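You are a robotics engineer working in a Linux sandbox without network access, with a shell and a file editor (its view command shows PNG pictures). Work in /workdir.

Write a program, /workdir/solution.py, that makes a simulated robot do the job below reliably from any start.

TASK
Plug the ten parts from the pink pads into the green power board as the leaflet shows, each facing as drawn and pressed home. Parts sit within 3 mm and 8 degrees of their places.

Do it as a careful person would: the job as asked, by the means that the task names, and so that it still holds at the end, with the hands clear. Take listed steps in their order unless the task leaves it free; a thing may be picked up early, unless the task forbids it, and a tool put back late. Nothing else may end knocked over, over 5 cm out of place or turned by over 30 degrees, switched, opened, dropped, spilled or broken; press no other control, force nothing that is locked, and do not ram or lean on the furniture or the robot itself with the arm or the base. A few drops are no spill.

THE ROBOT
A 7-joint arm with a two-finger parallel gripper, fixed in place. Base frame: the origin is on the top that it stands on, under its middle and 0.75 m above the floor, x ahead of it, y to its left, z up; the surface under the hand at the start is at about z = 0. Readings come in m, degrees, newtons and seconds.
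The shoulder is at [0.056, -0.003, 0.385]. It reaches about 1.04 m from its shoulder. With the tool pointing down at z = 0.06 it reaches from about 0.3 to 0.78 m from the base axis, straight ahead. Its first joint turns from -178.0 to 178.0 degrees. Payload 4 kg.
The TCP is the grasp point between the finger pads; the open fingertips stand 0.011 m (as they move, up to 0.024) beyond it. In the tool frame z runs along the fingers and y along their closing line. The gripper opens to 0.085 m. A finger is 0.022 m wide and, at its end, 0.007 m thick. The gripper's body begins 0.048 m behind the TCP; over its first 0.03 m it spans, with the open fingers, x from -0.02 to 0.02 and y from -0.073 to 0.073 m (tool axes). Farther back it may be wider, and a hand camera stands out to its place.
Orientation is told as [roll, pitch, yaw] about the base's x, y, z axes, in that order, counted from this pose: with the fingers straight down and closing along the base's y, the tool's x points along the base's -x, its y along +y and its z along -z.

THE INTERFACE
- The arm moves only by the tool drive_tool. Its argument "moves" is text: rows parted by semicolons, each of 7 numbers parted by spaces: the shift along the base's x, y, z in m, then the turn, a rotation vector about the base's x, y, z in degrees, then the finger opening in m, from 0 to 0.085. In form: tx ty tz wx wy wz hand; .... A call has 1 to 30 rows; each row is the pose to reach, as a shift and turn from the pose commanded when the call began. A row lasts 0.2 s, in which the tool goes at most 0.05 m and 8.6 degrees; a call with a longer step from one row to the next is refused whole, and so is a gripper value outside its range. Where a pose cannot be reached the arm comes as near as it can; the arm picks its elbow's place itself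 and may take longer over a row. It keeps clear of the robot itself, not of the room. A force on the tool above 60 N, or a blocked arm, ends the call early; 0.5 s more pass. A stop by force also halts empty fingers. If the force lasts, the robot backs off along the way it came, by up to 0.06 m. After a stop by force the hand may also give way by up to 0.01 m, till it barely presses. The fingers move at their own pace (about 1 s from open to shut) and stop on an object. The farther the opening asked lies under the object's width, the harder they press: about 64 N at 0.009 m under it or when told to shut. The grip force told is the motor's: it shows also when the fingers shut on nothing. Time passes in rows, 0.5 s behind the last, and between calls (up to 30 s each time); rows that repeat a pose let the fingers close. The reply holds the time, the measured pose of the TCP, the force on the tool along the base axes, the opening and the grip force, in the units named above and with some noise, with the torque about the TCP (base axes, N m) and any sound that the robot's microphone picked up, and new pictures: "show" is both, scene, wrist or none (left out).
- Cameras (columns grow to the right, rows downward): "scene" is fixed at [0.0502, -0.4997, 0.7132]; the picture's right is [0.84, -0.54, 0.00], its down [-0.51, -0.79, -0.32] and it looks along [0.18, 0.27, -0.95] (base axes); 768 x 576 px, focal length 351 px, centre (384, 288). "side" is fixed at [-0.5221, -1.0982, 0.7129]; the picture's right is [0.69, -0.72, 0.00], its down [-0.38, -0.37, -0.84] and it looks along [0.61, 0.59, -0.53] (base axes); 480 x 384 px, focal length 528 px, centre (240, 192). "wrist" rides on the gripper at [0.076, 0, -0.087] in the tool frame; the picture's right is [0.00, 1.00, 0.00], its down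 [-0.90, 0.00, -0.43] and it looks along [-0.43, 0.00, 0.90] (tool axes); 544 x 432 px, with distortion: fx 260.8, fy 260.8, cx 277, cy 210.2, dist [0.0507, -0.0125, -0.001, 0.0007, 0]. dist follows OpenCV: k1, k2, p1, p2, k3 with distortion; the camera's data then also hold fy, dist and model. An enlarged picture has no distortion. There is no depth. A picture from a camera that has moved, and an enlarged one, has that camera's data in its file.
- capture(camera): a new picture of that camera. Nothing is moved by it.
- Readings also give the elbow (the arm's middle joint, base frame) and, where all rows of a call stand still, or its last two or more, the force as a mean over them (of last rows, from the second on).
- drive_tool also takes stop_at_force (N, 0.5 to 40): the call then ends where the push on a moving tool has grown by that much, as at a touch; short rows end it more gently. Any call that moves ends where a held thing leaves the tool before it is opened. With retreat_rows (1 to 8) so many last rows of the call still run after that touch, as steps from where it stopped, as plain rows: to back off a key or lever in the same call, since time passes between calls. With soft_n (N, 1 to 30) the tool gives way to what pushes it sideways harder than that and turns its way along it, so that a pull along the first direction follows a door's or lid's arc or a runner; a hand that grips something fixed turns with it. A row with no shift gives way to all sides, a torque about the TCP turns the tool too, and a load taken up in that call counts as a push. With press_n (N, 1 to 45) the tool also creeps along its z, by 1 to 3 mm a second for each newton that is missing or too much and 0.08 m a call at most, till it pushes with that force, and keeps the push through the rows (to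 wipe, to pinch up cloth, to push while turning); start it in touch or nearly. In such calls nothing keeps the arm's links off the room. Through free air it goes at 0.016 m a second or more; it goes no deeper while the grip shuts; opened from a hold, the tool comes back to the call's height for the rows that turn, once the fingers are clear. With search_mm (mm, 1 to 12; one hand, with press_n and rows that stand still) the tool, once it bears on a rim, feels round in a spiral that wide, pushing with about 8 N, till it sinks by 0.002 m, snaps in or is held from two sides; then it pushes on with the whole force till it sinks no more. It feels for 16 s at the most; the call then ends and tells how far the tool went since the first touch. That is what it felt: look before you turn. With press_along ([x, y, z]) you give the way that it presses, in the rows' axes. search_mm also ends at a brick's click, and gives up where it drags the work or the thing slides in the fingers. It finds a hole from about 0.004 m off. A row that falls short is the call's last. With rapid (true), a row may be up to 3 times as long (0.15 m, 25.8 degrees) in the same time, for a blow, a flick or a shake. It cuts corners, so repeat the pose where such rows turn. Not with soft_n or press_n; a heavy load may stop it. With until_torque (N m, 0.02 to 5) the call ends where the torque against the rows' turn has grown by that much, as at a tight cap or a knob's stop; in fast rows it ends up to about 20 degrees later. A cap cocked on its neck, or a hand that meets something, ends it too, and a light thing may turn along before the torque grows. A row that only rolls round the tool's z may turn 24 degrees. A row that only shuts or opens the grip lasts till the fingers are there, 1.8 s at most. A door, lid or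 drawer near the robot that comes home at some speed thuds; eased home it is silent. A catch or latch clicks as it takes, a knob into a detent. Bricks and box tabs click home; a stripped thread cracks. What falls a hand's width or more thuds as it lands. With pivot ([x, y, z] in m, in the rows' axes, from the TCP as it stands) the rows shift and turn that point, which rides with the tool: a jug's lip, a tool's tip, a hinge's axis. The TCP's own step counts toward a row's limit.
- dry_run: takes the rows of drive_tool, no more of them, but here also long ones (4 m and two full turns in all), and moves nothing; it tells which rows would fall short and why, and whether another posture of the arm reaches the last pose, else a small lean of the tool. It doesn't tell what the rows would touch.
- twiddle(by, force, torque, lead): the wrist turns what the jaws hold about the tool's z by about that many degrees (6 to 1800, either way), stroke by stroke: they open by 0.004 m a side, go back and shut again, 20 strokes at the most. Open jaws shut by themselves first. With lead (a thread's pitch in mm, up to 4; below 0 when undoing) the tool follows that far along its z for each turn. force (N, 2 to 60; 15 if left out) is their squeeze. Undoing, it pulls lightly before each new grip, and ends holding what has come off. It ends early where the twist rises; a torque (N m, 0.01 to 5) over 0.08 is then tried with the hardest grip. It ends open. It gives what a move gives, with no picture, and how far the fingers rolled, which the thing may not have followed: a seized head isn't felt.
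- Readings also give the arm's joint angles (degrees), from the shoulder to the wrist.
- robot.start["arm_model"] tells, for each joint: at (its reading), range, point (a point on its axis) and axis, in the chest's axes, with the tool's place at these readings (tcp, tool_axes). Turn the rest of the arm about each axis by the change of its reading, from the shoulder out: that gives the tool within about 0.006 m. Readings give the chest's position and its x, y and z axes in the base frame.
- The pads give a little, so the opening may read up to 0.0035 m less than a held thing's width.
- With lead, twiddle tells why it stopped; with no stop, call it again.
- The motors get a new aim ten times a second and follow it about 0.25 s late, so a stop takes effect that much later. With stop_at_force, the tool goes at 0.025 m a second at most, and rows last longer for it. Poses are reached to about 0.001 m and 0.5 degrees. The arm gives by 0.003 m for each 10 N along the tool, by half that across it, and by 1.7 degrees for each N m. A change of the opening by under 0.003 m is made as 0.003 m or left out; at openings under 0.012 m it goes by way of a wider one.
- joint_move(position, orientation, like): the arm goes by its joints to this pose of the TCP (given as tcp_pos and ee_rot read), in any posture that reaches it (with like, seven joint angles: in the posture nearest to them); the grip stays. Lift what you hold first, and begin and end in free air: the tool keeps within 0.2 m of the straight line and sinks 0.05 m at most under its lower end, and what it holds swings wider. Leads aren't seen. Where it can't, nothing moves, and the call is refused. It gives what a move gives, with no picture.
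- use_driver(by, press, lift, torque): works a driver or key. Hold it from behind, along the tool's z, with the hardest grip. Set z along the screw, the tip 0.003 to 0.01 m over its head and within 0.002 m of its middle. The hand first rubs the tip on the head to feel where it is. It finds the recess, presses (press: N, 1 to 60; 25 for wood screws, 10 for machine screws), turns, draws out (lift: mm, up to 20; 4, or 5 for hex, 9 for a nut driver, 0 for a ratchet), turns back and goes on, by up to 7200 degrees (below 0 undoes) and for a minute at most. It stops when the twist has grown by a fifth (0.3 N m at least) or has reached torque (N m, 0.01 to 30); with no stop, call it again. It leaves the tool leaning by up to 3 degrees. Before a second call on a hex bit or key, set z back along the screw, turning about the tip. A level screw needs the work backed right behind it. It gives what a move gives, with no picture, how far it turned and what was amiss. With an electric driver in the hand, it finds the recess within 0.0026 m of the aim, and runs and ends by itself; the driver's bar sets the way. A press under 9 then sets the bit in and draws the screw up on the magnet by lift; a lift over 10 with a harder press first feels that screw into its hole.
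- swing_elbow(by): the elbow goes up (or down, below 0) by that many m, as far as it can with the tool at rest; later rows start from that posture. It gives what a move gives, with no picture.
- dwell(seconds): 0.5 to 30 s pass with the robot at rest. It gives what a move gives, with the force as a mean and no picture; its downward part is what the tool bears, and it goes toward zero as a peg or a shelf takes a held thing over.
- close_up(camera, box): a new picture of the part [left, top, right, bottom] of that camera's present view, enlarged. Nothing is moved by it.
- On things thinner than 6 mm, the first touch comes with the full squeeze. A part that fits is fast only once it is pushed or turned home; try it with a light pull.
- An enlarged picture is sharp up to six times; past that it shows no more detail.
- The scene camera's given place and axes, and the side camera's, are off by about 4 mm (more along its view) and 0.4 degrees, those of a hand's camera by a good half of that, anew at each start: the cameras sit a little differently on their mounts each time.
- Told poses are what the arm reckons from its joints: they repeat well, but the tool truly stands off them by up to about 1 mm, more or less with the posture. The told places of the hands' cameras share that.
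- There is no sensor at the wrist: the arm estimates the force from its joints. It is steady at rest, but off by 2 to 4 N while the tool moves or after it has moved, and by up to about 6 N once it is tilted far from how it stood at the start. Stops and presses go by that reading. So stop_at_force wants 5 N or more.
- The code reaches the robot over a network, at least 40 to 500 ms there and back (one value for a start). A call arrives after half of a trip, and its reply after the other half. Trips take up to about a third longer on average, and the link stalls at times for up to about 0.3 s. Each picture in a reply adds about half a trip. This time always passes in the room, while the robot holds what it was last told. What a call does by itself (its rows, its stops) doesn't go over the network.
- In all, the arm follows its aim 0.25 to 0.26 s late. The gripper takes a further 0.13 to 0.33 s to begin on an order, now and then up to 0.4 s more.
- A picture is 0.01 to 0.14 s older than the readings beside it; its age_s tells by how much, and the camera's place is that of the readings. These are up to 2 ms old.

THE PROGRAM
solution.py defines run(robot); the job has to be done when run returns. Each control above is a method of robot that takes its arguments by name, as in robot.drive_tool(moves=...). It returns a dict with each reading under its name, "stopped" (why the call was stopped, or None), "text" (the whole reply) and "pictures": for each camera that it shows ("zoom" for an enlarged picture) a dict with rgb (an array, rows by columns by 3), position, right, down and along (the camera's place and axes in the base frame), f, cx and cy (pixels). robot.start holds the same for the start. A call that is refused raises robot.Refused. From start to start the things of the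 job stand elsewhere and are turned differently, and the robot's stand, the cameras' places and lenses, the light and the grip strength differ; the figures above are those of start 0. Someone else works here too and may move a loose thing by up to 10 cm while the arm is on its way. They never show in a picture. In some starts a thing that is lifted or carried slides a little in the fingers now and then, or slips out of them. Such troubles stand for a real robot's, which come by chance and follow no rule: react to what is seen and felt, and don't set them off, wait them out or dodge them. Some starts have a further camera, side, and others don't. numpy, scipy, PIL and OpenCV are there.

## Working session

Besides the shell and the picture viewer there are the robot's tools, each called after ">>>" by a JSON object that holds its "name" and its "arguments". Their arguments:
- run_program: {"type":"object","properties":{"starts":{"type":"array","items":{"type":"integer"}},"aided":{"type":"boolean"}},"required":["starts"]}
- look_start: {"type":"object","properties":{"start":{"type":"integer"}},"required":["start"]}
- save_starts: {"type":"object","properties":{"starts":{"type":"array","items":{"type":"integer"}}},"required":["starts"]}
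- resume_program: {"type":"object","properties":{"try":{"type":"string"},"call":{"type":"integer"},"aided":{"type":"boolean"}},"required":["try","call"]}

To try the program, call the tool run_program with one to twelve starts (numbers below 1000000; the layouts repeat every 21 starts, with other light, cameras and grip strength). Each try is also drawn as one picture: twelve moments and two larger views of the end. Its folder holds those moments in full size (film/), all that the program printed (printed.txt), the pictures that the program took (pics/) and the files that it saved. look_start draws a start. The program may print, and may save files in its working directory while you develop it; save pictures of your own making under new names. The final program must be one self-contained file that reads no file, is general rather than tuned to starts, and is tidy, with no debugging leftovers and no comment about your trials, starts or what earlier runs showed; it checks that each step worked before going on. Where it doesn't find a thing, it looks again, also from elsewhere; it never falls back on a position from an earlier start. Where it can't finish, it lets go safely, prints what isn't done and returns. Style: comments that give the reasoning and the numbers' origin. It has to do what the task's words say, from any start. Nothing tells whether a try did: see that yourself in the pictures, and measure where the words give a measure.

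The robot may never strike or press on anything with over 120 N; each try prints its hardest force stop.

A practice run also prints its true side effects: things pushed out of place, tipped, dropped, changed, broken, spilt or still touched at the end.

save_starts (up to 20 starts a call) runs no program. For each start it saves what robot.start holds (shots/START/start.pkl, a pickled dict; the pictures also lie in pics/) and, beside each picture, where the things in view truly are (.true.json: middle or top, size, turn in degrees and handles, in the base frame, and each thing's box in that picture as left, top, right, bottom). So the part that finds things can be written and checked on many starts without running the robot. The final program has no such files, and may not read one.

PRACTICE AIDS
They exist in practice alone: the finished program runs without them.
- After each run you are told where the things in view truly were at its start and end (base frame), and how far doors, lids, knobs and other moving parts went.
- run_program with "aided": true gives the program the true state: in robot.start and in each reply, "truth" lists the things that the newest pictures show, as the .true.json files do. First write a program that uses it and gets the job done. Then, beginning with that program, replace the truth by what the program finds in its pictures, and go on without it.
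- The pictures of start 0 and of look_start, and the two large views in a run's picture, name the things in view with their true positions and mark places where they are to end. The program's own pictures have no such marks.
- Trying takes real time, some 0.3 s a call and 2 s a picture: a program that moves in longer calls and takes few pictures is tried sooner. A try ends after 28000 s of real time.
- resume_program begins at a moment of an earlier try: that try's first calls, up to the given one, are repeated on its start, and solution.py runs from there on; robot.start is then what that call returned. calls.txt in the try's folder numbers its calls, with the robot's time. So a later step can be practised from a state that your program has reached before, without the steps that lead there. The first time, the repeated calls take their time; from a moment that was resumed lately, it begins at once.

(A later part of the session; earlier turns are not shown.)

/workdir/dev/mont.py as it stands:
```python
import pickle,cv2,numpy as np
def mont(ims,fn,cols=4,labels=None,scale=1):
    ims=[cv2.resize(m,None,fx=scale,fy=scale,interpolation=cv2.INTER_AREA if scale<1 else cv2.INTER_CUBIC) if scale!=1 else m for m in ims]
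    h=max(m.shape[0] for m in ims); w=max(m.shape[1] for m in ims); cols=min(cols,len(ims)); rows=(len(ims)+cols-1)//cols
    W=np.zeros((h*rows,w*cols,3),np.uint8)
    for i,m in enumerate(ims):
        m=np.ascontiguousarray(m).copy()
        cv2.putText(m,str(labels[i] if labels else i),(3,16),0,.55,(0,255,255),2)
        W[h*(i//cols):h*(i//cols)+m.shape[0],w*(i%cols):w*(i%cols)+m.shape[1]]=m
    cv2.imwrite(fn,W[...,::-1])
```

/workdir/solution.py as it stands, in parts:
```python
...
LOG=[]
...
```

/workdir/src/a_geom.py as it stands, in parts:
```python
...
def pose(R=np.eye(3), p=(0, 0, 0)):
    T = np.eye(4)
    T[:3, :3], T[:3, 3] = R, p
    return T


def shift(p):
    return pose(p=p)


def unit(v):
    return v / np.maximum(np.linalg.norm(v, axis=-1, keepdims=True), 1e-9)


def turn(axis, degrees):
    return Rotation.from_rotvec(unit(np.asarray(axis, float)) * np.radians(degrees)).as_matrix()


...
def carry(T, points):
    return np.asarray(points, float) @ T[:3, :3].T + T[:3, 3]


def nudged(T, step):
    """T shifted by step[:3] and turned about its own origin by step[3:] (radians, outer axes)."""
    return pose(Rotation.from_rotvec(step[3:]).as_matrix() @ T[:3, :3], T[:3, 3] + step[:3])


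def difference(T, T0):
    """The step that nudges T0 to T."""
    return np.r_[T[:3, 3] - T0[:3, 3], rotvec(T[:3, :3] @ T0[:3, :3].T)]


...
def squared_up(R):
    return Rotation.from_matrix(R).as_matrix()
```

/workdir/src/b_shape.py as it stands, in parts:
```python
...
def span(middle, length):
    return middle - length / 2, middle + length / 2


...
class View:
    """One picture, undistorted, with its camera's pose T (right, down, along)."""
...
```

View /workdir/pics/m1.png

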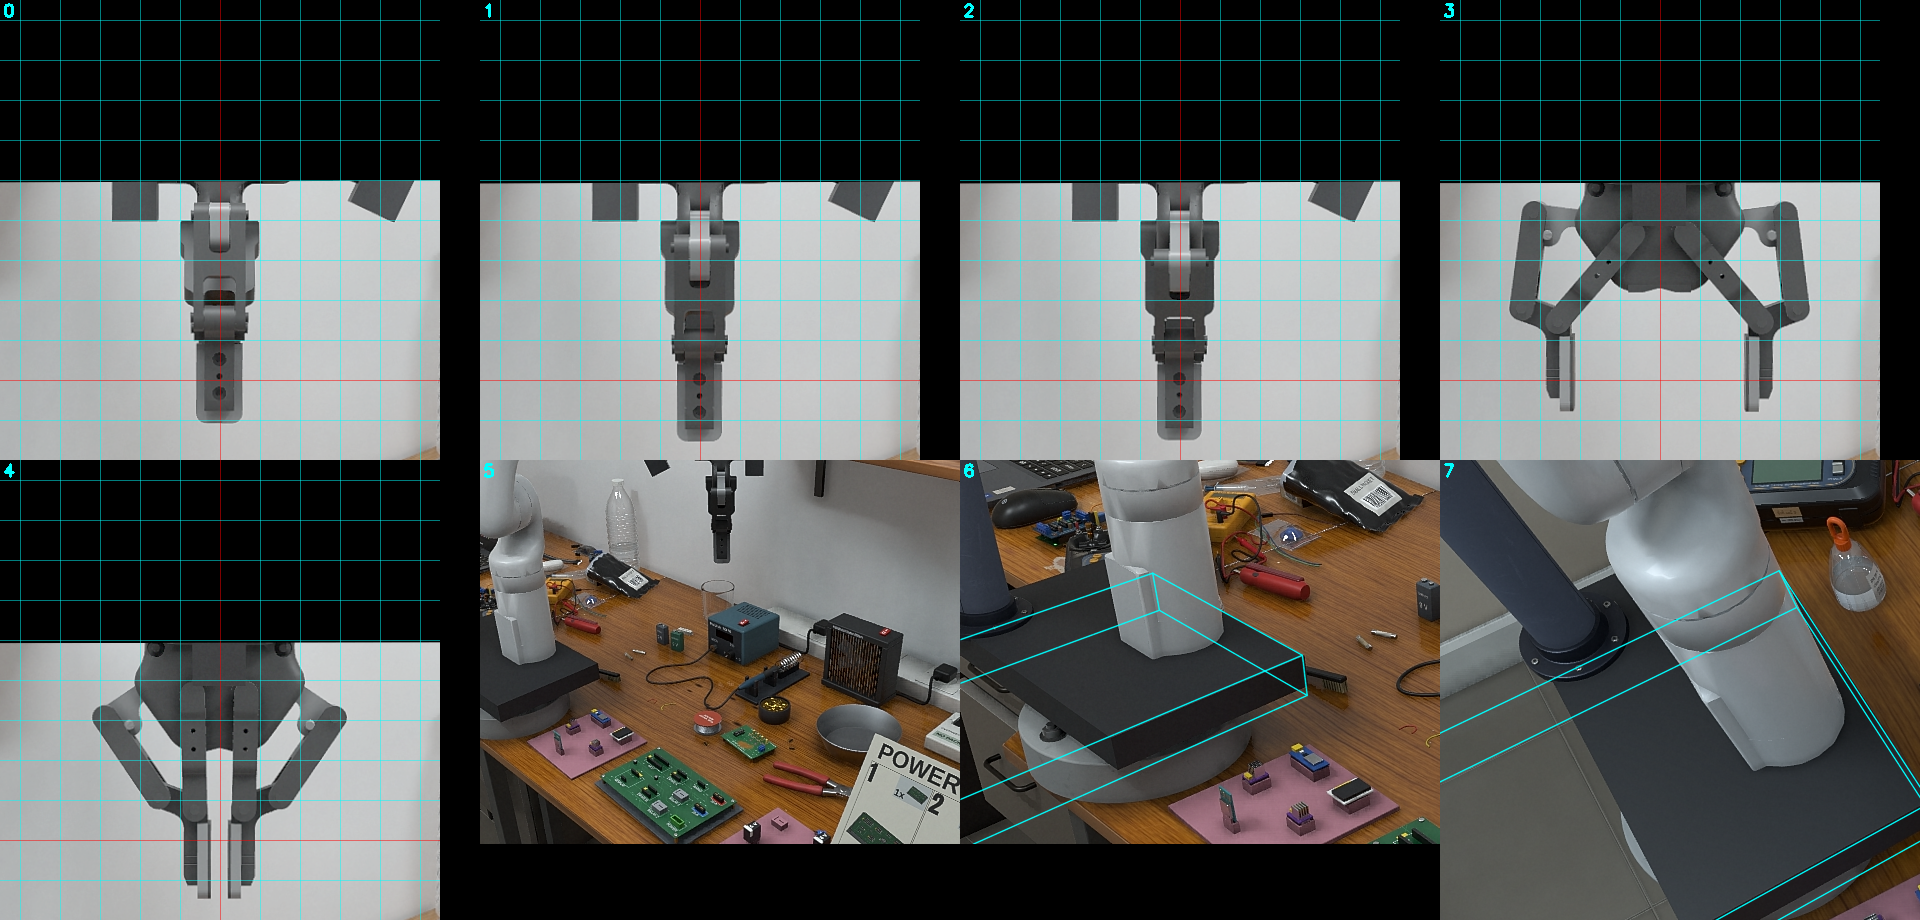

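```bash
cd /workdir
python - <<'E'
exec(open('dev/lib.py').read())
L=pickle.load(open('runs/005_start0/log.pkl','rb'))
ims=[L[i]['z']['rgb'][46:386,102:442] for i in (34,39,44,38,43,48,63,68,73,78,83,62,67,72,61,66,59,64,36,41)]
mont(ims,'pics/m1.png',5)
print([round(pickle.load(open(f'shots/{s}/start.pkl','rb'))['chest position'][2],4) for s in range(21)])
E
```

```text
[0.3849, 0.3845, 0.3848, 0.3847, 0.385, 0.3848, 0.3849, 0.3848, 0.3847, 0.3849, 0.3849, 0.3849, 0.3849, 0.3849, 0.3848, 0.3848, 0.3845, 0.3849, 0.3849, 0.3848, 0.3848]
```

View /workdir/pics/m1.png

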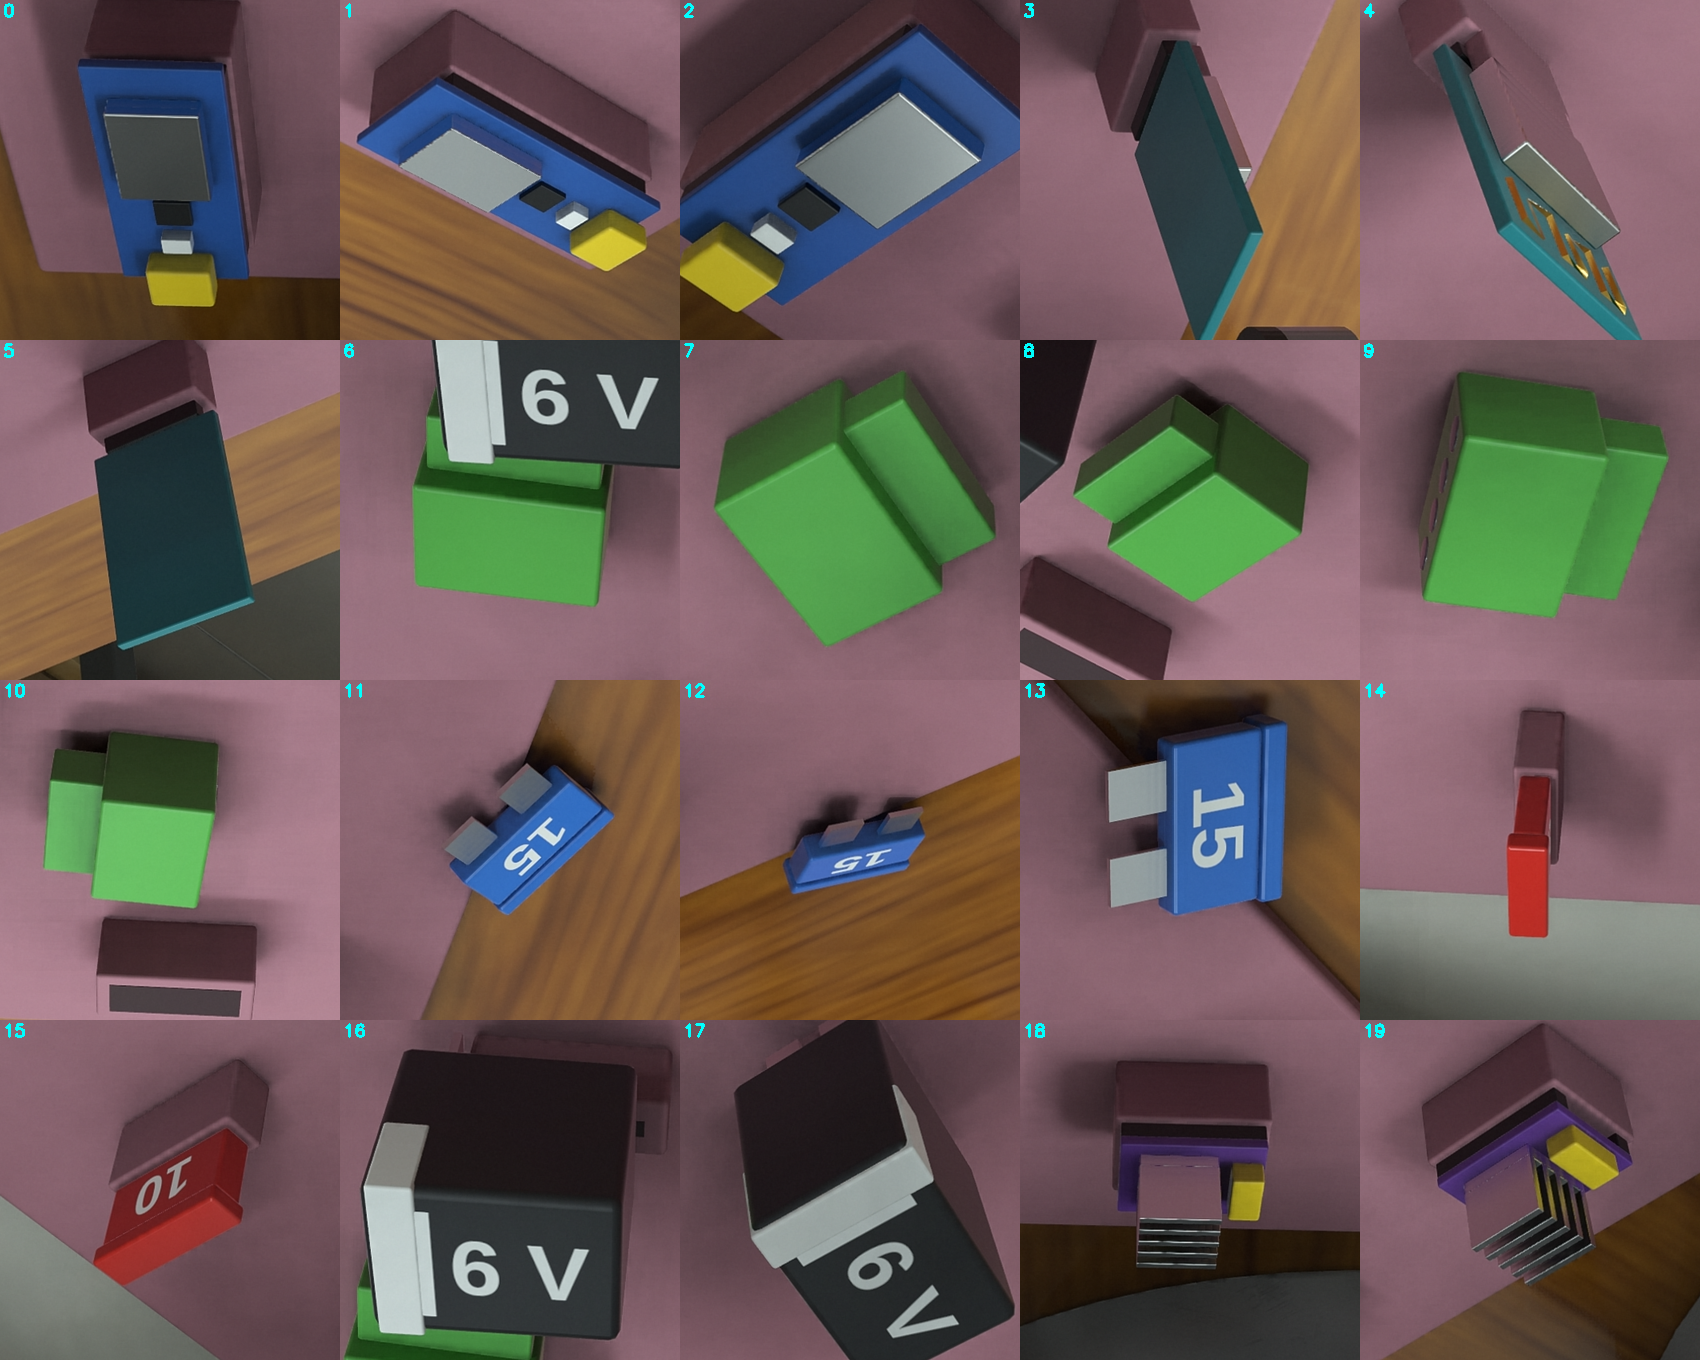

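```bash
cd /workdir; cat > src/c_space.py <<'E'
# ----------------------------------------------------------------------------
# Solids: turned boxes, as arrays of (three axes, middle, half sizes), for clearances
# ----------------------------------------------------------------------------

def solids(*spans):
    spans = np.sort(np.array(spans, float).reshape(-1, 3, 2), axis=2)
    return np.concatenate([np.tile(np.eye(3), (len(spans), 1, 1)), spans.mean(2)[:, None],
                           np.ptp(spans, axis=2)[:, None] / 2], axis=1)


def placed(T, boxes):
    boxes = boxes.copy()
    boxes[:, :4] = boxes[:, :4] @ T[:3, :3].T
    boxes[:, 3] += T[:3, 3]
    return boxes


def clearance(A, B, shifts=np.zeros((1, 3)), enough=12.0):
    """Least gap between the solids A, moved by each shift, and the solids B; below 0 they overlap.

    The gap is the widest along the 15 axes that can part two boxes, and is told up to `enough`.
    """
    middle = shifts.mean(0)
    apart = A[:, None, 3] + middle - B[None, :, 3]
    outside = np.maximum(np.abs(np.einsum("abk,bik->abi", apart, B[:, :3])) - B[:, 4], 0)
    radius = np.linalg.norm(A[:, 4], axis=1) + np.linalg.norm(shifts - middle, axis=1).max()
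    i, j = np.nonzero(np.linalg.norm(outside, axis=2) < radius[:, None] + enough)
    a, b = A[i], B[j]
    crossed = unit(np.cross(a[:, :3, None], b[:, None, :3]).reshape(-1, 9, 3))
    axes = np.concatenate([a[:, :3], b[:, :3], crossed], axis=1)
    depth = sum((np.abs(axes @ c[:, :3].transpose(0, 2, 1)) * c[:, None, 4]).sum(2) for c in (a, b))
    depth[np.linalg.norm(axes, axis=2) < 0.5] = np.inf
    gaps = np.abs(axes @ (a[:, 3] - b[:, 3])[..., None] + axes @ shifts.T) - depth[..., None]
    return gaps.max(1).min(0, initial=enough)


def fingertip(gap):
    """How far the tips stand beyond the TCP: each finger swings on a link 57.5 mm long."""
    return np.sqrt(57.5 ** 2 - (gap / 2 - 5.5) ** 2) - 33.3


def finger_spans(gap):
    tip, y = fingertip(gap), gap / 2
    return [spans for s in (1, -1) for spans in (
        ((-11, 11), (s * y, s * (y + 7.4)), (tip - 38, tip)),
        ((-8, 8), (s * (y + 7), s * (y + 14)), (tip - 44, tip - 6)),
        ((-15, 15), (s * (y + 1), s * (y + 34)), (tip - 56, tip - 43)))]


def hand(gap):
    """Fingers, links, body, cable box, camera, vision module and wrist, in the tool frame.

    The sizes are read off square-on pictures; all but the fingers have about 4 mm to spare.
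    """
    tip, y = fingertip(gap), gap / 2
    return solids(*finger_spans(gap),
                  ((-23, 23), span(0, 2 * min(y + 49, 78)), (tip - 72, tip - 55)),
                  ((-24, 24), span(0, 132 + 0.3 * gap), (-104, tip - 70)),
                  ((-43, 43), (-46, 46), (-150, -99)),
                  ((-58, -28), (-24, 24), (-135, -81)),
                  ((60, 101), (-19, 19), (-130, -80)),
                  ((0, 88), (-54, 54), (-185, -128)),
                  ((-49, 49), (-49, 49), (-358, -150)))


E
cat > src/e_arm.py <<'E'
# ----------------------------------------------------------------------------
# The arm
# ----------------------------------------------------------------------------

class Mishap(Exception):
    """A step did not work; the job looks again and tries anew."""


class Slipped(Mishap):
    """The part has left the fingers."""


TOOL_DOWN = np.diag([-1.0, 1.0, -1.0])
# The hand camera in the tool frame, and the rows of its picture that the fingers never enter.
CAMERA = pose(np.array([[0, 1, 0], [-0.9026, 0, -0.4305], [-0.4305, 0, 0.9026]]).T, (76, 0, -87))


class Joints:
    """Forward and inverse kinematics, from the arm's own description. Angles in radians."""

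    # Degrees kept from each joint's end stop, so that the short straight moves never meet one.
    SPARE = np.array([8, 6, 8, 2, 10, 4, 10])

    def __init__(self, start):
        model = start["arm_model"]
        chest = pose(np.array(start["chest axes"]).T, 1000 * np.array(start["chest position"]))
        self.at, self.limits = np.radians(model["at"]), np.radians(model["range"])
        self.points = carry(chest, 1000 * np.array(model["point"]))
        self.axes = unit(np.array(model["axis"]) @ chest[:3, :3].T)
        self.tool = chest @ pose(squared_up(np.array(model["tool_axes"]).T), 1000 * np.array(model["tcp"]))
        upright, points, _ = self.forward(np.zeros(7))
        self.shoulder, self.upright = np.r_[points[0, :2], points[1, 2]], upright[:3, :3]
        self.upper, self.fore, self.hand = np.diff([*points[1::2, 2], upright[2, 3]])

    def forward(self, q):
        """The tool's pose, and a point on each joint's axis with that axis."""
        T, points, axes = np.eye(4), [], []
        turns = Rotation.from_rotvec(self.axes * (q - self.at)[:, None]).as_matrix()
        for R, point, axis in zip(turns, self.points, self.axes):
            points.append(carry(T, point))
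            axes.append(T[:3, :3] @ axis)
            T = T @ pose(R, point - R @ point)
        return T @ self.tool, np.array(points), np.array(axes)

    def follow(self, q, T):
        """The posture nearest to q that reaches T, or None."""
        for _ in range(10):
            now, points, axes = self.forward(q)
            error = difference(T, now) * [1, 1, 1, 300, 300, 300]
            if np.abs(error).max() < 0.3:
                return q if (self.room(q) > self.SPARE / 2).all() else None
            J = np.c_[np.cross(axes, now[:3, 3] - points), 300 * axes].T
            q = q + J.T @ np.linalg.solve(J @ J.T + 10 * np.eye(6), error)
        return None

    def room(self, q):
        return np.degrees(np.minimum(q - self.limits[:, 0], self.limits[:, 1] - q))

    def best(self, T, near=None):
        """The easiest posture for T and its cost (inf: out of reach), taking the links as straight."""
        reach = T[:3, 3] - self.hand * T[:3, 2] - self.shoulder
        d = np.linalg.norm(reach)
        bend = (d * d - self.upper ** 2 - self.fore ** 2) / (2 * self.upper * self.fore)
        if not -1 < bend < 0.95:  # an elbow straighter than 18 degrees moves the tool poorly
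            return None, np.inf
        # The elbow lies on a circle about the line from shoulder to wrist; keep it on the upper half.
        swing = np.radians(np.arange(-60, 61, 5.0))[:, None]
        out = (d * d + self.upper ** 2 - self.fore ** 2) / (2 * d)
        aside = unit(np.cross(reach, EZ))
        elbow = reach * out / d + np.sqrt(self.upper ** 2 - out ** 2) * (
            np.cos(swing) * np.cross(aside, reach / d) + np.sin(swing) * aside)
        z3, z4 = elbow / self.upper, (reach - elbow) / self.fore
        hinge = unit(np.cross(z3, z4))

        def euler(M):
            return np.stack([np.arctan2(M[:, 1, 2], M[:, 0, 2]), np.arccos(np.clip(M[:, 2, 2], -1, 1)),
                             np.arctan2(M[:, 2, 1], -M[:, 2, 0])], 1)

        shoulder = euler(np.stack([np.cross(hinge, z3), hinge, z3], 2)) * [1, 1, -1]
        wrist = euler(np.stack([np.cross(hinge, z4), hinge, z4], 1) @ T[:3, :3] @ self.upright.T) * [-1, 1, -1]
        q = np.concatenate([np.c_[shoulder, np.full(len(swing), np.arccos(bend)), w]
                            for w in (wrist, wrist * [1, -1, 1] + [np.pi, 0, np.pi])])
        q = (q + np.pi) % (2 * np.pi) - np.pi
        room = self.room(q)
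        cost = np.tile(swing[:, 0], 2) ** 2 + (np.maximum(1 - room / 30, 0) ** 2).sum(1) + 0.5 * (q[:, 5] < 0)
        if near is not None:
            cost += 0.04 * ((q - near) ** 2).sum(1)
        cost[(room < self.SPARE).any(1)] = np.inf
        return q[cost.argmin()], cost.min()

    def posture(self, T, near=None):
        q, cost = self.best(T, near)
        return self.follow(q, T) if np.isfinite(cost) else None

    def bulk(self, q, carried):
        """The solids of the forearm, and of all that the tool carries, in this posture."""
        T, points, axes = self.forward(q)
        along = unit(points[5] - points[3])
        across = unit(np.cross(axes[3], along))
        forearm = pose(np.array([across, np.cross(along, across), along]).T, points[3])
        return np.concatenate([placed(T, carried), placed(forearm, solids(((-52, 52), (-60, 60), (-50, self.fore))))])


class Arm:
    """The robot's controls in mm and poses. T is the tool as measured, aim as last commanded."""

    def __init__(self, robot):
        self.robot, self.joints = robot, Joints(robot.start)
        self.lens = robot.start["pictures"]["wrist"]
        self.mount = np.eye(4)  # how the hand camera truly sits, in its told frame
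        self.snapped = False
        self.note(robot.start)
        self.aim, self.opening = self.T, min(self.gap, 85)

    def note(self, reply):
        self.T = pose(Rotation.from_euler("xyz", reply["ee_rot"], degrees=True).as_matrix() @ TOOL_DOWN,
                      1000 * np.array(reply["tcp_pos"]))
        self.q, self.gap = np.radians(reply["joint angles"]), 1000 * reply["finger_gap"]
        self.force, self.squeeze = np.array(reply["force"]), reply["gripper_force"]
        heard = [line for line in reply["text"].splitlines() if line.startswith("heard")]
        self.snapped |= any(word in line for line in heard for word in ("snap", "click"))
        self.stopped = reply["stopped"]
        if self.stopped:
            self.aim = self.T
            if "left the tool" in self.stopped:
                raise Slipped("the part slipped out of the fingers")

    def glide(self, T, pace=20.0, opening=None, **options):
        """Go straight to T at `pace` mm a row; tells whether the move ran to its end."""
        self.opening = self.opening if opening is None else opening
        step = difference(T, self.aim) * [1, 1, 1, *[180 / np.pi] * 3]
        count = int(np.clip(np.ceil(max(np.linalg.norm(step[:3]) / pace, np.linalg.norm(step[3:]) / 5)), 1, 28))
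        shares = np.minimum(np.arange(1, count + 2) / count, 1)  # a last row at rest lets the arm settle
        rows = [np.r_[share * step[:3] / 1000, share * step[3:], self.opening / 1000] for share in shares]
        try:
            reply = self.robot.drive_tool(moves="; ".join(" ".join(f"{v:.5f}" for v in row) for row in rows), **options)
        except self.robot.Refused as refusal:
            raise Mishap(f"a move was refused: {refusal}")
        self.aim = T
        self.note(reply)
        return not self.stopped

    def settle(self, T, within=0.35):
        """Go to T in free air, and take out what the joints' friction leaves of the way."""
        self.glide(T)
        for _ in range(3):
            error = difference(T, self.T)
            if np.linalg.norm(error[:3]) < within:
                return
            if np.linalg.norm(error[:3]) > 4:
                raise Mishap("the tool fell short of its place")
            self.glide(nudged(self.aim, 0.8 * error))

    def grip(self, opening):
        self.opening = float(np.clip(opening, 0, 85))
        self.note(self.robot.drive_tool(moves=f"0 0 0 0 0 0 {self.opening / 1000:.4f}"))

    def is_clear(self, postures, carried, obstacles, margin):
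        """Whether the way through these postures keeps the margin, or what its ends allow."""
        way = [postures[0]]
        for a, b in zip(postures, postures[1:]):
            # No point of the hand is farther than these levers (mm) from each joint.
            count = int(np.abs(b - a) @ [700, 700, 500, 500, 300, 350, 110] / 25) + 2
            way += list(np.linspace(a, b, count)[1:])
        ends = [clearance(self.joints.bulk(q, carried), obstacles, enough=margin)[0] for q in (way[0], way[-1])]
        chunks = (np.concatenate([self.joints.bulk(q, carried) for q in way[first::4]]) for first in range(min(4, len(way))))
        return all(clearance(chunk, obstacles, enough=margin)[0] > min(ends) - 1.5 for chunk in chunks)

    def route(self, goal, carried, obstacles):
        """Postures that lead to the goal through free air, as low and as straight as will do."""
        ends = [self.joints.forward(q)[0] for q in (self.q, goal)]
        chance = np.random.default_rng(0)
        for lift, detours in ((0, 0), (25, 0), (60, 2), (120, 10), (0, 30), (200, 30), (60, 100)):
            a, b = (self.joints.follow(q, shift(lift * EZ) @ T) for q, T in zip((self.q, goal), ends))
            a, b = self.q if a is None else a, goal if b is None else b
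            # A detour leans the upper arm back and opens the elbow, which raises the hand.
            bends = chance.normal([0, -0.3, 0, -0.3, 0, 0.2, 0], [0.25, 0.2, 0.2, 0.3, 0.2, 0.4, 0.3], (detours, 7))
            for bend in [np.zeros(7), *sorted(bends, key=np.linalg.norm)]:
                way = [self.q, a, (a + b) / 2 + bend, b, goal]
                if (self.joints.room(way[2]) > 1).all() and self.is_clear(way, carried, obstacles, 12):
                    return way if bend.any() else [self.q, a, b, goal]
        raise Mishap("no clear way for the arm")

    def travel(self, goal, obstacles, load=solids()):
        """Go to a posture by the joints, in legs so short that the robot keeps to the checked way."""
        way = self.route(goal, np.concatenate([hand(self.gap), load]), obstacles)
        for a, b in zip(way, way[1:]):
            legs = int(np.ceil((np.abs(b - a) / np.radians([40, 25, 40, 40, 60, 45, 120])).max() - 0.01))
            for q in np.linspace(a, b, legs + 1)[1:]:
                T = self.joints.forward(q)[0]
                try:
                    reply = self.robot.joint_move(
                        position=(T[:3, 3] / 1000).tolist(), like=np.degrees(q).tolist(),
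                        orientation=Rotation.from_matrix(T[:3, :3] @ TOOL_DOWN).as_euler("xyz", degrees=True).tolist())
                except self.robot.Refused as refusal:
                    raise Mishap(f"a move was refused: {refusal}")
                self.aim = T
                self.note(reply)
                if self.stopped:
                    raise Mishap(f"the arm was stopped: {self.stopped}")

    def look(self, target, width):
        """A picture from the hand camera, enlarged to show `width` mm across at the target."""
        x, y, z = carry(inv(self.T @ CAMERA), target)
        whole = np.array(self.lens["rgb"].shape[1::-1], float)
        size = np.clip(width * self.lens["f"] / z / whole[0], 1 / 6, 0.95) * whole
        middle = self.lens["f"] * np.array([x, y]) / z + [self.lens["cx"], self.lens["cy"]]
        corner = np.clip(middle - size / 2, 0, whole - size)
        reply = self.robot.close_up(camera="wrist", box=np.r_[corner, corner + size].tolist())
        return View(reply["pictures"]["zoom"], self.mount)


E
python - <<'E'
exec(open('/workdir/dev/lib.py').read())
st=pickle.load(open('/workdir/shots/0/start.pkl','rb'))
J=Joints(st); print(J.shoulder,J.upper,J.fore,J.hand,[round(fingertip(g),1) for g in (0,11,34,85)])
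rng=np.random.default_rng(0); t=time.time(); n=0
for i in range(200):
    T=pose(turn(EZ,rng.uniform(0,360))@turn(EX,rng.uniform(0,40))@TOOL_DOWN,[rng.uniform(-50,150),rng.uniform(-700,-170),60])
    q,c=J.best(T)
    if np.isfinite(c):
        e=difference(J.forward(q)[0],T); q2=J.follow(q,T); n+=1
        if i<10: print(np.degrees(q).round(),c,e,None if q2 is None else np.degrees(q2-q).round(1))
        if q2 is None: print('nofollow',np.degrees(q).round())
print(n,time.time()-t)
A=hand(30); B=solids(((-100,100),(-100,100),(30,40))); print(clearance(A,B,np.array([[0,0,0],[0,0,10.]])))
print(pickle.load(open('/workdir/runs/006_start0/log.pkl','rb'))[0]['z'].keys(), st['pictures']['wrist'].keys())
E
```

```text
[ 60.    -0.01 384.9 ] 420.7831153702463 314.4240828950452 309.5001168835163 [np.float64(23.9), np.float64(24.2), np.float64(23.0), np.float64(10.7)]
[-106.   71.  -11.   49.    1.   55.  152.] 0.09034550835054769 [ 1.16  0.46  2.35 -0.    0.   -0.  ] [-0.1  0.3 -0.  -0.3  0.   0.   0.1]
[-112.   57.    0.  112.  -36.   46. -102.] 0.0 [ 1.11 -0.65  0.11 -0.    0.   -0.  ] [-0.1  0.   0.1  0.   0.1  0.   0.1]
[ -90.   62.    0.   90. -132.   13. -125.] 0.0 [ 0.75 -0.25  0.21 -0.   -0.   -0.  ] [-0.1  0.   0.   0.   0.1  0.1  0. ]
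[ -87.   63.    0.   68.   -1.   50. -143.] 0.0 [ 1.27  0.07  0.07 -0.   -0.   -0.  ] [-0.1  0.  -0.  -0.   0.   0.   0.1]
[-104.   61.    0.   80.  -15.   58. -116.] 0.0 [ 1.24 -0.36  0.12 -0.    0.   -0.  ] [-0.1  0.   0.  -0.   0.   0.   0.1]
[-86.  47.   0. 119.   2.  19. -86.] 0.016806296158203615 [ 1.3   0.14  0.04 -0.   -0.   -0.  ] [-0.2  0.  -0.  -0.   0.1  0.   0.1]
[-102.   54.    0.  105.  -61.   30. -135.] 0.0 [ 1.07 -0.51  0.17 -0.    0.   -0.  ] [-0.1  0.   0.   0.   0.   0.   0.1]
[-80.  70.   0.  58.  18.  76. -59.] 0.0 [ 1.22  0.32 -0.   -0.   -0.   -0.  ] [-0.1  0.   0.  -0.   0.  -0.   0.1]
[-83.  56. -12. 125. 150.  40. -76.] 0.1725042215297361 [ 0.19  1.59  2.23 -0.   -0.   -0.  ] [-0.1  0.4  0.  -0.4  0.1 -0.   0. ]
168 0.11611723899841309
[ 6.59 -3.41]
dict_keys(['position', 'right', 'down', 'along', 'f', 'cx', 'cy', 'age_s', 'rgb']) dict_keys(['position', 'right', 'down', 'along', 'f', 'cx', 'cy', 'fy', 'dist', 'model', 'age_s', 'rgb'])
```

```bash
cd /workdir; python - <<'E'
s=open('src/e_arm.py').read()
s=s.replace('''# The hand camera in the tool frame, and the rows of its picture that the fingers never enter.
CAMERA = pose(np.array([[0, 1, 0], [-0.9026, 0, -0.4305], [-0.4305, 0, 0.9026]]).T, (76, 0, -87))
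''','''CAMERA = pose(np.array([[0, 1, 0], [-0.9026, 0, -0.4305], [-0.4305, 0, 0.9026]]).T, (76, 0, -87))
# The camera sees the fingertips 34 degrees off the tool's axis; a sight at 11 degrees is well clear of them.
SIGHT = turn(EY, -11) @ EZ
''')
s=s.replace('''    def look(self, target, width):''','''    def face(self, target, distance, obstacles, taken=(), screens=solids(), load=solids()):
        """Bring the camera to where it sees the target past the screens, from another side than those taken."""
        options = []
        for slant, azimuth in itertools.product((14, 26, 38), range(0, 360, 30)):
            outward = turn(EZ, azimuth) @ turn(EY, slant)
            apart = min((np.degrees(np.arccos(min(outward[:, 2] @ unit(eye - target), 1))) for eye in taken), default=90)
            beam = placed(pose(outward, target), solids(((-4, 4), (-4, 4), (10, distance))))
            # Views 40 degrees apart fix the depth about as well as the other two directions.
            fault = max(40 - apart, 0) / 8 + abs(slant - 26) / 40 + (8 - clearance(beam, screens, enough=8)[0]) / 6
            for yaw in range(0, 360, 30):
                R = turn(EZ, yaw) @ TOOL_DOWN
                R = turn(np.cross(outward[:, 2], R @ SIGHT), np.degrees(np.arccos(-outward[:, 2] @ R @ SIGHT))) @ R
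                T = pose(R, target + distance * outward[:, 2] - R @ CAMERA[:3, 3])
                q, cost = self.joints.best(T, self.q)
                if np.isfinite(cost):
                    options.append((fault + cost + 0.15 * np.abs(q - self.q).sum(), T))
        carried = np.concatenate([hand(self.gap), load])
        for _, T in sorted(options, key=lambda option: option[0]):
            q = self.joints.posture(T, self.q)
            if q is not None and clearance(self.joints.bulk(q, carried), obstacles)[0] > 11:
                return self.travel(q, obstacles, load)
        raise Mishap("no place to look from")

    def look(self, target, width):''')
s=s.replace('''        return View(reply["pictures"]["zoom"], self.mount)''','''        self.note(reply)
        return View(reply["pictures"]["zoom"], self.mount)''')
open('src/e_arm.py','w').write(s)
E
cat > dev/col1.py <<'E'
import pickle
def run(robot):
    arm=Arm(robot); LOG=[]
    tr=robot.start['truth']; tr=tr['things'] if isinstance(tr,dict) else tr
    parts=[(x['name'],np.array(x['centre'])*1e3,x) for x in tr if 'size' in x and any(w in x['name'] for w in('module','relay','fuse','plug')) and 'pad' not in x['name']]
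    b=[np.array(x['centre'])*1e3 for x in tr if x['name']=='power board'][0]
    W=pose(turn(EZ,45 if b[0]>200 else 0))
    room=np.concatenate([solids(((-92,115),(-140,300),(0,103))),placed(W,solids(((-300,900),(-1400,500),(-50,65)),((-70,150),(-1200,-738),(0,270)),((275,900),(-1400,500),(0,100)),((375,900),(-1400,500),(0,170)),((560,900),(-1400,500),(0,900))))])
    scr=room[[0,2]]
    oc=robot.close_up
    def cu(**k):
        r=oc(**k); LOG.append(dict(tag=tag,z=r['pictures']['zoom'],tcp=r['tcp_pos'],rot=r['ee_rot'],gap=r['finger_gap'],q=r['joint angles'],T0=arm.T)); return r
    robot.close_up=cu
    def views(name,c,dist,width,n):
        nonlocal tag
        taken=[]
        for i in range(n):
            try: arm.face(c,dist,room,taken,scr)
            except Mishap as e: print(name,e); continue
            tag=(name,c); v=arm.look(c,width); taken.append(v.T[:3,3])
    tag=None
    views('board',np.r_[b[:2],22],260,270,4)
    for p in ([40,-210,10],[45,-650,10]): views('pad',carry(W,p),290,290,2)
    for n,c,x in parts: views(n,c,190,65,2)
    pickle.dump((LOG,tr,robot.start['pictures']['scene']),open('log.pkl','wb')); print(len(LOG),len(parts))
E
cat > mk.sh <<'E'
#!/bin/bash
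# mk.sh [extra files]: build solution.py
cd /workdir; cat src/[a-y]_*.py "$@" > solution.py; python -m py_compile solution.py
E
chmod +x mk.sh; ./mk.sh dev/col1.py
```

```text
(no output)
```

>>> {"name": "run_program", "arguments": {"starts": [1,3], "aided": true}}

```text
start 1: the program crashed; ended at 4 s after 3 calls; force stops 0; side effects: none; picture: runs/011_start1/film.png
truly, at the start (base frame, m): power board middle [0.34, -0.269, 0.016], turned -45.0 degrees; controller module middle [0.197, -0.06, 0.018], turned -45.0 degrees; display module middle [0.288, -0.119, 0.012], turned -156.0 degrees; driver module middle [0.153, -0.092, 0.022], turned 45.0 degrees; driver module middle [0.209, -0.186, 0.014], turned -94.0 degrees; radio module middle [0.144, -0.16, 0.03], turned -45.0 degrees; relay middle [0.581, -0.383, 0.01], turned 32.0 degrees; relay middle [0.553, -0.418, 0.025], turned 45.0 degrees; red blade fuse middle [0.515, -0.457, 0.02], turned -45.0 degrees; blue blade fuse middle [0.416, -0.37, 0.002], turned 54.0 degrees; terminal plug middle [0.47, -0.532, 0.01], turned 1.0 degrees; lamp circuit board middle [0.456, -0.138, 0.011], turned -54.0 degrees; brass wool middle [0.509, -0.042, 0.022], slid to -0.0 (shut 0.0, open 0.012); pin header offcut middle [0.533, -0.123, 0.001], turned 55.0 degrees; pin header offcut middle [0.534, -0.147, 0.001], turned -15.0 degrees; brass tip cleaner middle [0.509, -0.042, 0.015], turned -45.0 degrees
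truly, at the end (base frame, m): power board middle [0.34, -0.269, 0.016], turned -45.0 degrees; controller module middle [0.197, -0.06, 0.018], turned -45.0 degrees; display module middle [0.288, -0.119, 0.012], turned -156.0 degrees; driver module middle [0.153, -0.092, 0.022], turned 45.0 degrees; driver module middle [0.209, -0.186, 0.014], turned -94.0 degrees; radio module middle [0.144, -0.16, 0.03], turned -45.0 degrees; relay middle [0.581, -0.383, 0.01], turned 32.0 degrees; relay middle [0.553, -0.418, 0.025], turned 45.0 degrees; red blade fuse middle [0.515, -0.457, 0.02], turned -45.0 degrees; blue blade fuse middle [0.416, -0.37, 0.002], turned 54.0 degrees; terminal plug middle [0.47, -0.532, 0.01], turned 1.0 degrees; lamp circuit board middle [0.456, -0.138, 0.011], turned -54.0 degrees; pin header offcut middle [0.38, -0.13, 0.001], turned -65.0 degrees; solder reel middle [0.382, -0.078, 0.011], turned -45.0 degrees; pin header offcut middle [0.534, -0.147, 0.001], turned -15.0 degrees; pin header offcut middle [0.533, -0.123, 0.001], turned 55.0 degrees
truly, parts that move: brass wool slides from 0 (shut) to 12 (open) mm: -0 at the start, -0 to -0 on the way, -0 at the end
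Traceback (most recent call last):
  File "solution.py", line 586, in run
    views('board',np.r_[b[:2],22],260,270,4)
    ~~~~~^^^^^^^^^^^^^^^^^^^^^^^^^^^^^^^^^^^
  File "solution.py", line 584, in views
    tag=(name,c); v=arm.look(c,width); taken.append(v.T[:3,3])
                    ~~~~~~~~^^^^^^^^^
  File "solution.py", line 560, in look
    reply = self.robot.close_up(camera="wrist", box=np.r_[corner, corner + size].tolist())
  File "solution.py", line 576, in cu
    r=oc(**k); LOG.append(dict(tag=tag,z=r['pictures']['zoom'],tcp=r['tcp_pos'],rot=r['ee_rot'],gap=r['finger_gap'],q=r['joint angles'],T0=arm.T)); return r
                                                                   ~^^^^^^^^^^^
KeyError: 'tcp_pos'

start 3: the program crashed; ended at 2 s after 2 calls; force stops 0; side effects: none; picture: runs/011_start3/film.png
truly, at the start (base frame, m): power board middle [0.057, -0.43, 0.016], turned -99.0 degrees; controller module middle [0.099, -0.184, 0.018], turned -96.0 degrees; display module middle [0.121, -0.279, 0.01], turned 94.0 degrees; driver module middle [0.046, -0.17, 0.022], turned -6.0 degrees; driver module middle [0.031, -0.253, 0.022], turned -96.0 degrees; radio module middle [-0.013, -0.206, 0.03], turned -96.0 degrees; relay middle [0.032, -0.578, 0.014], turned -12.0 degrees; relay middle [0.095, -0.687, 0.025], turned 0.0 degrees; red blade fuse middle [0.041, -0.687, 0.02], turned -90.0 degrees; blue blade fuse middle [0.129, -0.685, 0.007], turned 47.0 degrees; terminal plug middle [-0.009, -0.684, 0.013], turned 105.0 degrees; lamp circuit board middle [0.225, -0.42, 0.011], turned -99.0 degrees; solder reel middle [0.215, -0.325, 0.011], turned -90.0 degrees; pliers middle [0.208, -0.583, 0.008], turned -73.0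 degrees; pin header offcut middle [0.273, -0.481, 0.001], turned -60.0 degrees; pin header offcut middle [0.29, -0.464, 0.001], turned 10.0 degrees
truly, at the end (base frame, m): power board middle [0.057, -0.43, 0.016], turned -99.0 degrees; controller module middle [0.099, -0.184, 0.018], turned -96.0 degrees; display module middle [0.121, -0.279, 0.01], turned 94.0 degrees; driver module middle [0.046, -0.17, 0.022], turned -6.0 degrees; driver module middle [0.031, -0.253, 0.022], turned -96.0 degrees; radio module middle [-0.013, -0.206, 0.03], turned -96.0 degrees; relay middle [0.032, -0.578, 0.014], turned -12.0 degrees; relay middle [0.095, -0.687, 0.025], turned 0.0 degrees; red blade fuse middle [0.041, -0.687, 0.02], turned -90.0 degrees; blue blade fuse middle [0.129, -0.685, 0.007], turned 47.0 degrees; terminal plug middle [-0.009, -0.684, 0.013], turned 105.0 degrees; pin header offcut middle [0.176, -0.361, 0.001], turned -110.0 degrees; relay pad middle [0.045, -0.645, 0.009], turned -90.0 degrees; lamp circuit board middle [0.225, -0.42, 0.011], turned -99.0 degrees; pliers middle [0.208, -0.583, 0.008], turned -73.0 degrees; solder reel middle [0.215, -0.325, 0.011], turned -90.0 degrees
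Traceback (most recent call last):
  File "solution.py", line 586, in run
    views('board',np.r_[b[:2],22],260,270,4)
    ~~~~~^^^^^^^^^^^^^^^^^^^^^^^^^^^^^^^^^^^
  File "solution.py", line 584, in views
    tag=(name,c); v=arm.look(c,width); taken.append(v.T[:3,3])
                    ~~~~~~~~^^^^^^^^^
  File "solution.py", line 560, in look
    reply = self.robot.close_up(camera="wrist", box=np.r_[corner, corner + size].tolist())
  File "solution.py", line 576, in cu
    r=oc(**k); LOG.append(dict(tag=tag,z=r['pictures']['zoom'],tcp=r['tcp_pos'],rot=r['ee_rot'],gap=r['finger_gap'],q=r['joint angles'],T0=arm.T)); return r
                                                                   ~^^^^^^^^^^^
KeyError: 'tcp_pos'
```

```bash
cd /workdir; python - <<'E'
s=open('src/e_arm.py').read()
s=s.replace('''        self.note(reply)
        return View(reply["pictures"]["zoom"], self.mount)''','''        view = View(reply["pictures"]["zoom"], self.mount)
        self.T = view.told @ inv(self.camera)  # the arm may have crept since its last reading
        return view''')
s=s.replace('''        self.aim, self.opening = self.T, min(self.gap, 85)
''','''        self.aim, self.opening = self.T, min(self.gap, 85)
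        self.camera = inv(self.T) @ View(self.lens).told
''')
s=s.replace("carry(inv(self.T @ CAMERA), target)","carry(inv(self.T @ self.camera), target)")
open('src/e_arm.py','w').write(s)
s=open('dev/col1.py').read()
s=s.replace("tcp=r['tcp_pos'],rot=r['ee_rot'],gap=r['finger_gap'],q=r['joint angles'],T0=arm.T","gap=arm.gap,q=arm.q,T0=arm.T,cam=arm.camera")
open('dev/col1.py','w').write(s)
exec(open('dev/lib.py').read())
for s in range(8):
    st=pickle.load(open(f'shots/{s}/start.pkl','rb'))
    class R: start=st
    a=Arm(R); print(difference(a.camera,CAMERA)*[1,1,1,57,57,57], a.lens['f'],a.lens['cx'],a.lens['cy'])
E
./mk.sh dev/col1.py
```

```text
[-1.4   0.3  -1.2  -0.06  0.    0.  ] 260.8 277.0 210.2
[ 0.2  -0.1  -0.9  -0.07  0.17 -0.03] 260.8 277.0 210.2
[-0.3   0.65 -1.   -0.04  0.03  0.06] 260.8 277.0 210.2
[ 0.2  -0.79 -0.8  -0.01  0.08  0.  ] 260.8 277.0 210.2
[ 0.2  -0.67 -0.7  -0.02 -0.04  0.02] 260.8 277.0 210.2
[-1.1   0.53 -1.    0.04 -0.12  0.08] 260.8 277.0 210.2
[-0.9   0.   -0.9   0.07 -0.07 -0.05] 260.8 277.0 210.2
[-1.25 -0.6  -1.33 -0.14  0.02  0.02] 260.8 277.0 210.2
```

>>> {"name": "run_program", "arguments": {"starts": [1,3], "aided": true}}

```text
start 1: the program ran to its end; ended at 121 s after 75 calls; force stops 0; side effects: none; picture: runs/012_start1/film.png
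truly, at the start (base frame, m): power board middle [0.34, -0.269, 0.016], turned -45.0 degrees; controller module middle [0.197, -0.06, 0.018], turned -45.0 degrees; display module middle [0.288, -0.119, 0.012], turned -156.0 degrees; driver module middle [0.153, -0.092, 0.022], turned 45.0 degrees; driver module middle [0.209, -0.186, 0.014], turned -94.0 degrees; radio module middle [0.144, -0.16, 0.03], turned -45.0 degrees; relay middle [0.581, -0.383, 0.01], turned 32.0 degrees; relay middle [0.553, -0.418, 0.025], turned 45.0 degrees; red blade fuse middle [0.515, -0.457, 0.02], turned -45.0 degrees; blue blade fuse middle [0.416, -0.37, 0.002], turned 54.0 degrees; terminal plug middle [0.47, -0.532, 0.01], turned 1.0 degrees; lamp circuit board middle [0.456, -0.138, 0.011], turned -54.0 degrees; brass wool middle [0.509, -0.042, 0.022], slid to -0.0 (shut 0.0, open 0.012); pin header offcut middle [0.533, -0.123, 0.001], turned 55.0 degrees; pin header offcut middle [0.534, -0.147, 0.001], turned -15.0 degrees; brass tip cleaner middle [0.509, -0.042, 0.015], turned -45.0 degrees
truly, at the end (base frame, m): power board middle [0.34, -0.269, 0.016], turned -45.0 degrees; controller module middle [0.197, -0.06, 0.018], turned -45.0 degrees; display module middle [0.288, -0.119, 0.012], turned -156.0 degrees; driver module middle [0.153, -0.092, 0.022], turned 45.0 degrees; driver module middle [0.209, -0.186, 0.014], turned -94.0 degrees; radio module middle [0.144, -0.16, 0.03], turned -45.0 degrees; relay middle [0.581, -0.383, 0.01], turned 32.0 degrees; relay middle [0.553, -0.418, 0.025], turned 45.0 degrees; red blade fuse middle [0.515, -0.457, 0.02], turned -45.0 degrees; blue blade fuse middle [0.416, -0.37, 0.002], turned 54.0 degrees; terminal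 plug middle [0.47, -0.532, 0.01], turned 1.0 degrees; relay pad middle [0.488, -0.424, 0.009], turned -45.0 degrees; power board leaflet middle [0.713, -0.65, 0.133], turned -41.0 degrees; cross screwdriver middle [0.704, -0.413, 0.015], turned -56.0 degrees; pliers middle [0.559, -0.265, 0.008], turned -28.0 degrees; rover switch middle [0.817, -0.413, 0.052], turned to -10.0 degrees (shut -10.0, open 10.0)
truly, parts that move: brass wool slides from 0 (shut) to 12 (open) mm: -0 at the start, -0 to -0 on the way, -0 at the end; fume extractor switch turns from -10 (shut) to 10 (open) degrees: -10 at the start, -10 to -10 on the way, -10 at the end; rover switch turns from -10 (shut) to 10 (open) degrees: -10 at the start, -10 to -10 on the way, -10 at the end
28 10

start 3: the program ran to its end; ended at 107 s after 68 calls; force stops 0; side effects: none; picture: runs/012_start3/film.png
truly, at the start (base frame, m): power board middle [0.057, -0.43, 0.016], turned -99.0 degrees; controller module middle [0.099, -0.184, 0.018], turned -96.0 degrees; display module middle [0.121, -0.279, 0.01], turned 94.0 degrees; driver module middle [0.046, -0.17, 0.022], turned -6.0 degrees; driver module middle [0.031, -0.253, 0.022], turned -96.0 degrees; radio module middle [-0.013, -0.206, 0.03], turned -96.0 degrees; relay middle [0.032, -0.578, 0.014], turned -12.0 degrees; relay middle [0.095, -0.687, 0.025], turned 0.0 degrees; red blade fuse middle [0.041, -0.687, 0.02], turned -90.0 degrees; blue blade fuse middle [0.129, -0.685, 0.007], turned 47.0 degrees; terminal plug middle [-0.009, -0.684, 0.013], turned 105.0 degrees; lamp circuit board middle [0.225, -0.42, 0.011], turned -99.0 degrees; solder reel middle [0.215, -0.325, 0.011], turned -90.0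 degrees; pliers middle [0.208, -0.583, 0.008], turned -73.0 degrees; pin header offcut middle [0.273, -0.481, 0.001], turned -60.0 degrees; pin header offcut middle [0.29, -0.464, 0.001], turned 10.0 degrees
truly, at the end (base frame, m): power board middle [0.057, -0.43, 0.016], turned -99.0 degrees; controller module middle [0.099, -0.184, 0.018], turned -96.0 degrees; display module middle [0.121, -0.279, 0.01], turned 94.0 degrees; driver module middle [0.046, -0.17, 0.022], turned -6.0 degrees; driver module middle [0.031, -0.253, 0.022], turned -96.0 degrees; radio module middle [-0.013, -0.206, 0.03], turned -96.0 degrees; relay middle [0.032, -0.578, 0.014], turned -12.0 degrees; relay middle [0.095, -0.687, 0.025], turned 0.0 degrees; red blade fuse middle [0.041, -0.687, 0.02], turned -90.0 degrees; blue blade fuse middle [0.129, -0.685, 0.007], turned 47.0 degrees; terminal plug middle [-0.009, -0.684, 0.013], turned 105.0 degrees; relay pad middle [0.045, -0.645, 0.009], turned -90.0 degrees; pliers middle [0.208, -0.583, 0.008], turned -73.0 degrees; cross screwdriver middle [0.205, -0.79, 0.015], turned -101.0 degrees; blue wire offcut middle [0.277, -0.683, 0.001]; power board leaflet middle [0.048, -0.952, 0.133], turned -89.0 degrees
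truly, parts that move: brass wool slides from 0 (shut) to 12 (open) mm: -0 at the start, -0 to -0 on the way, -0 at the end
28 10
```

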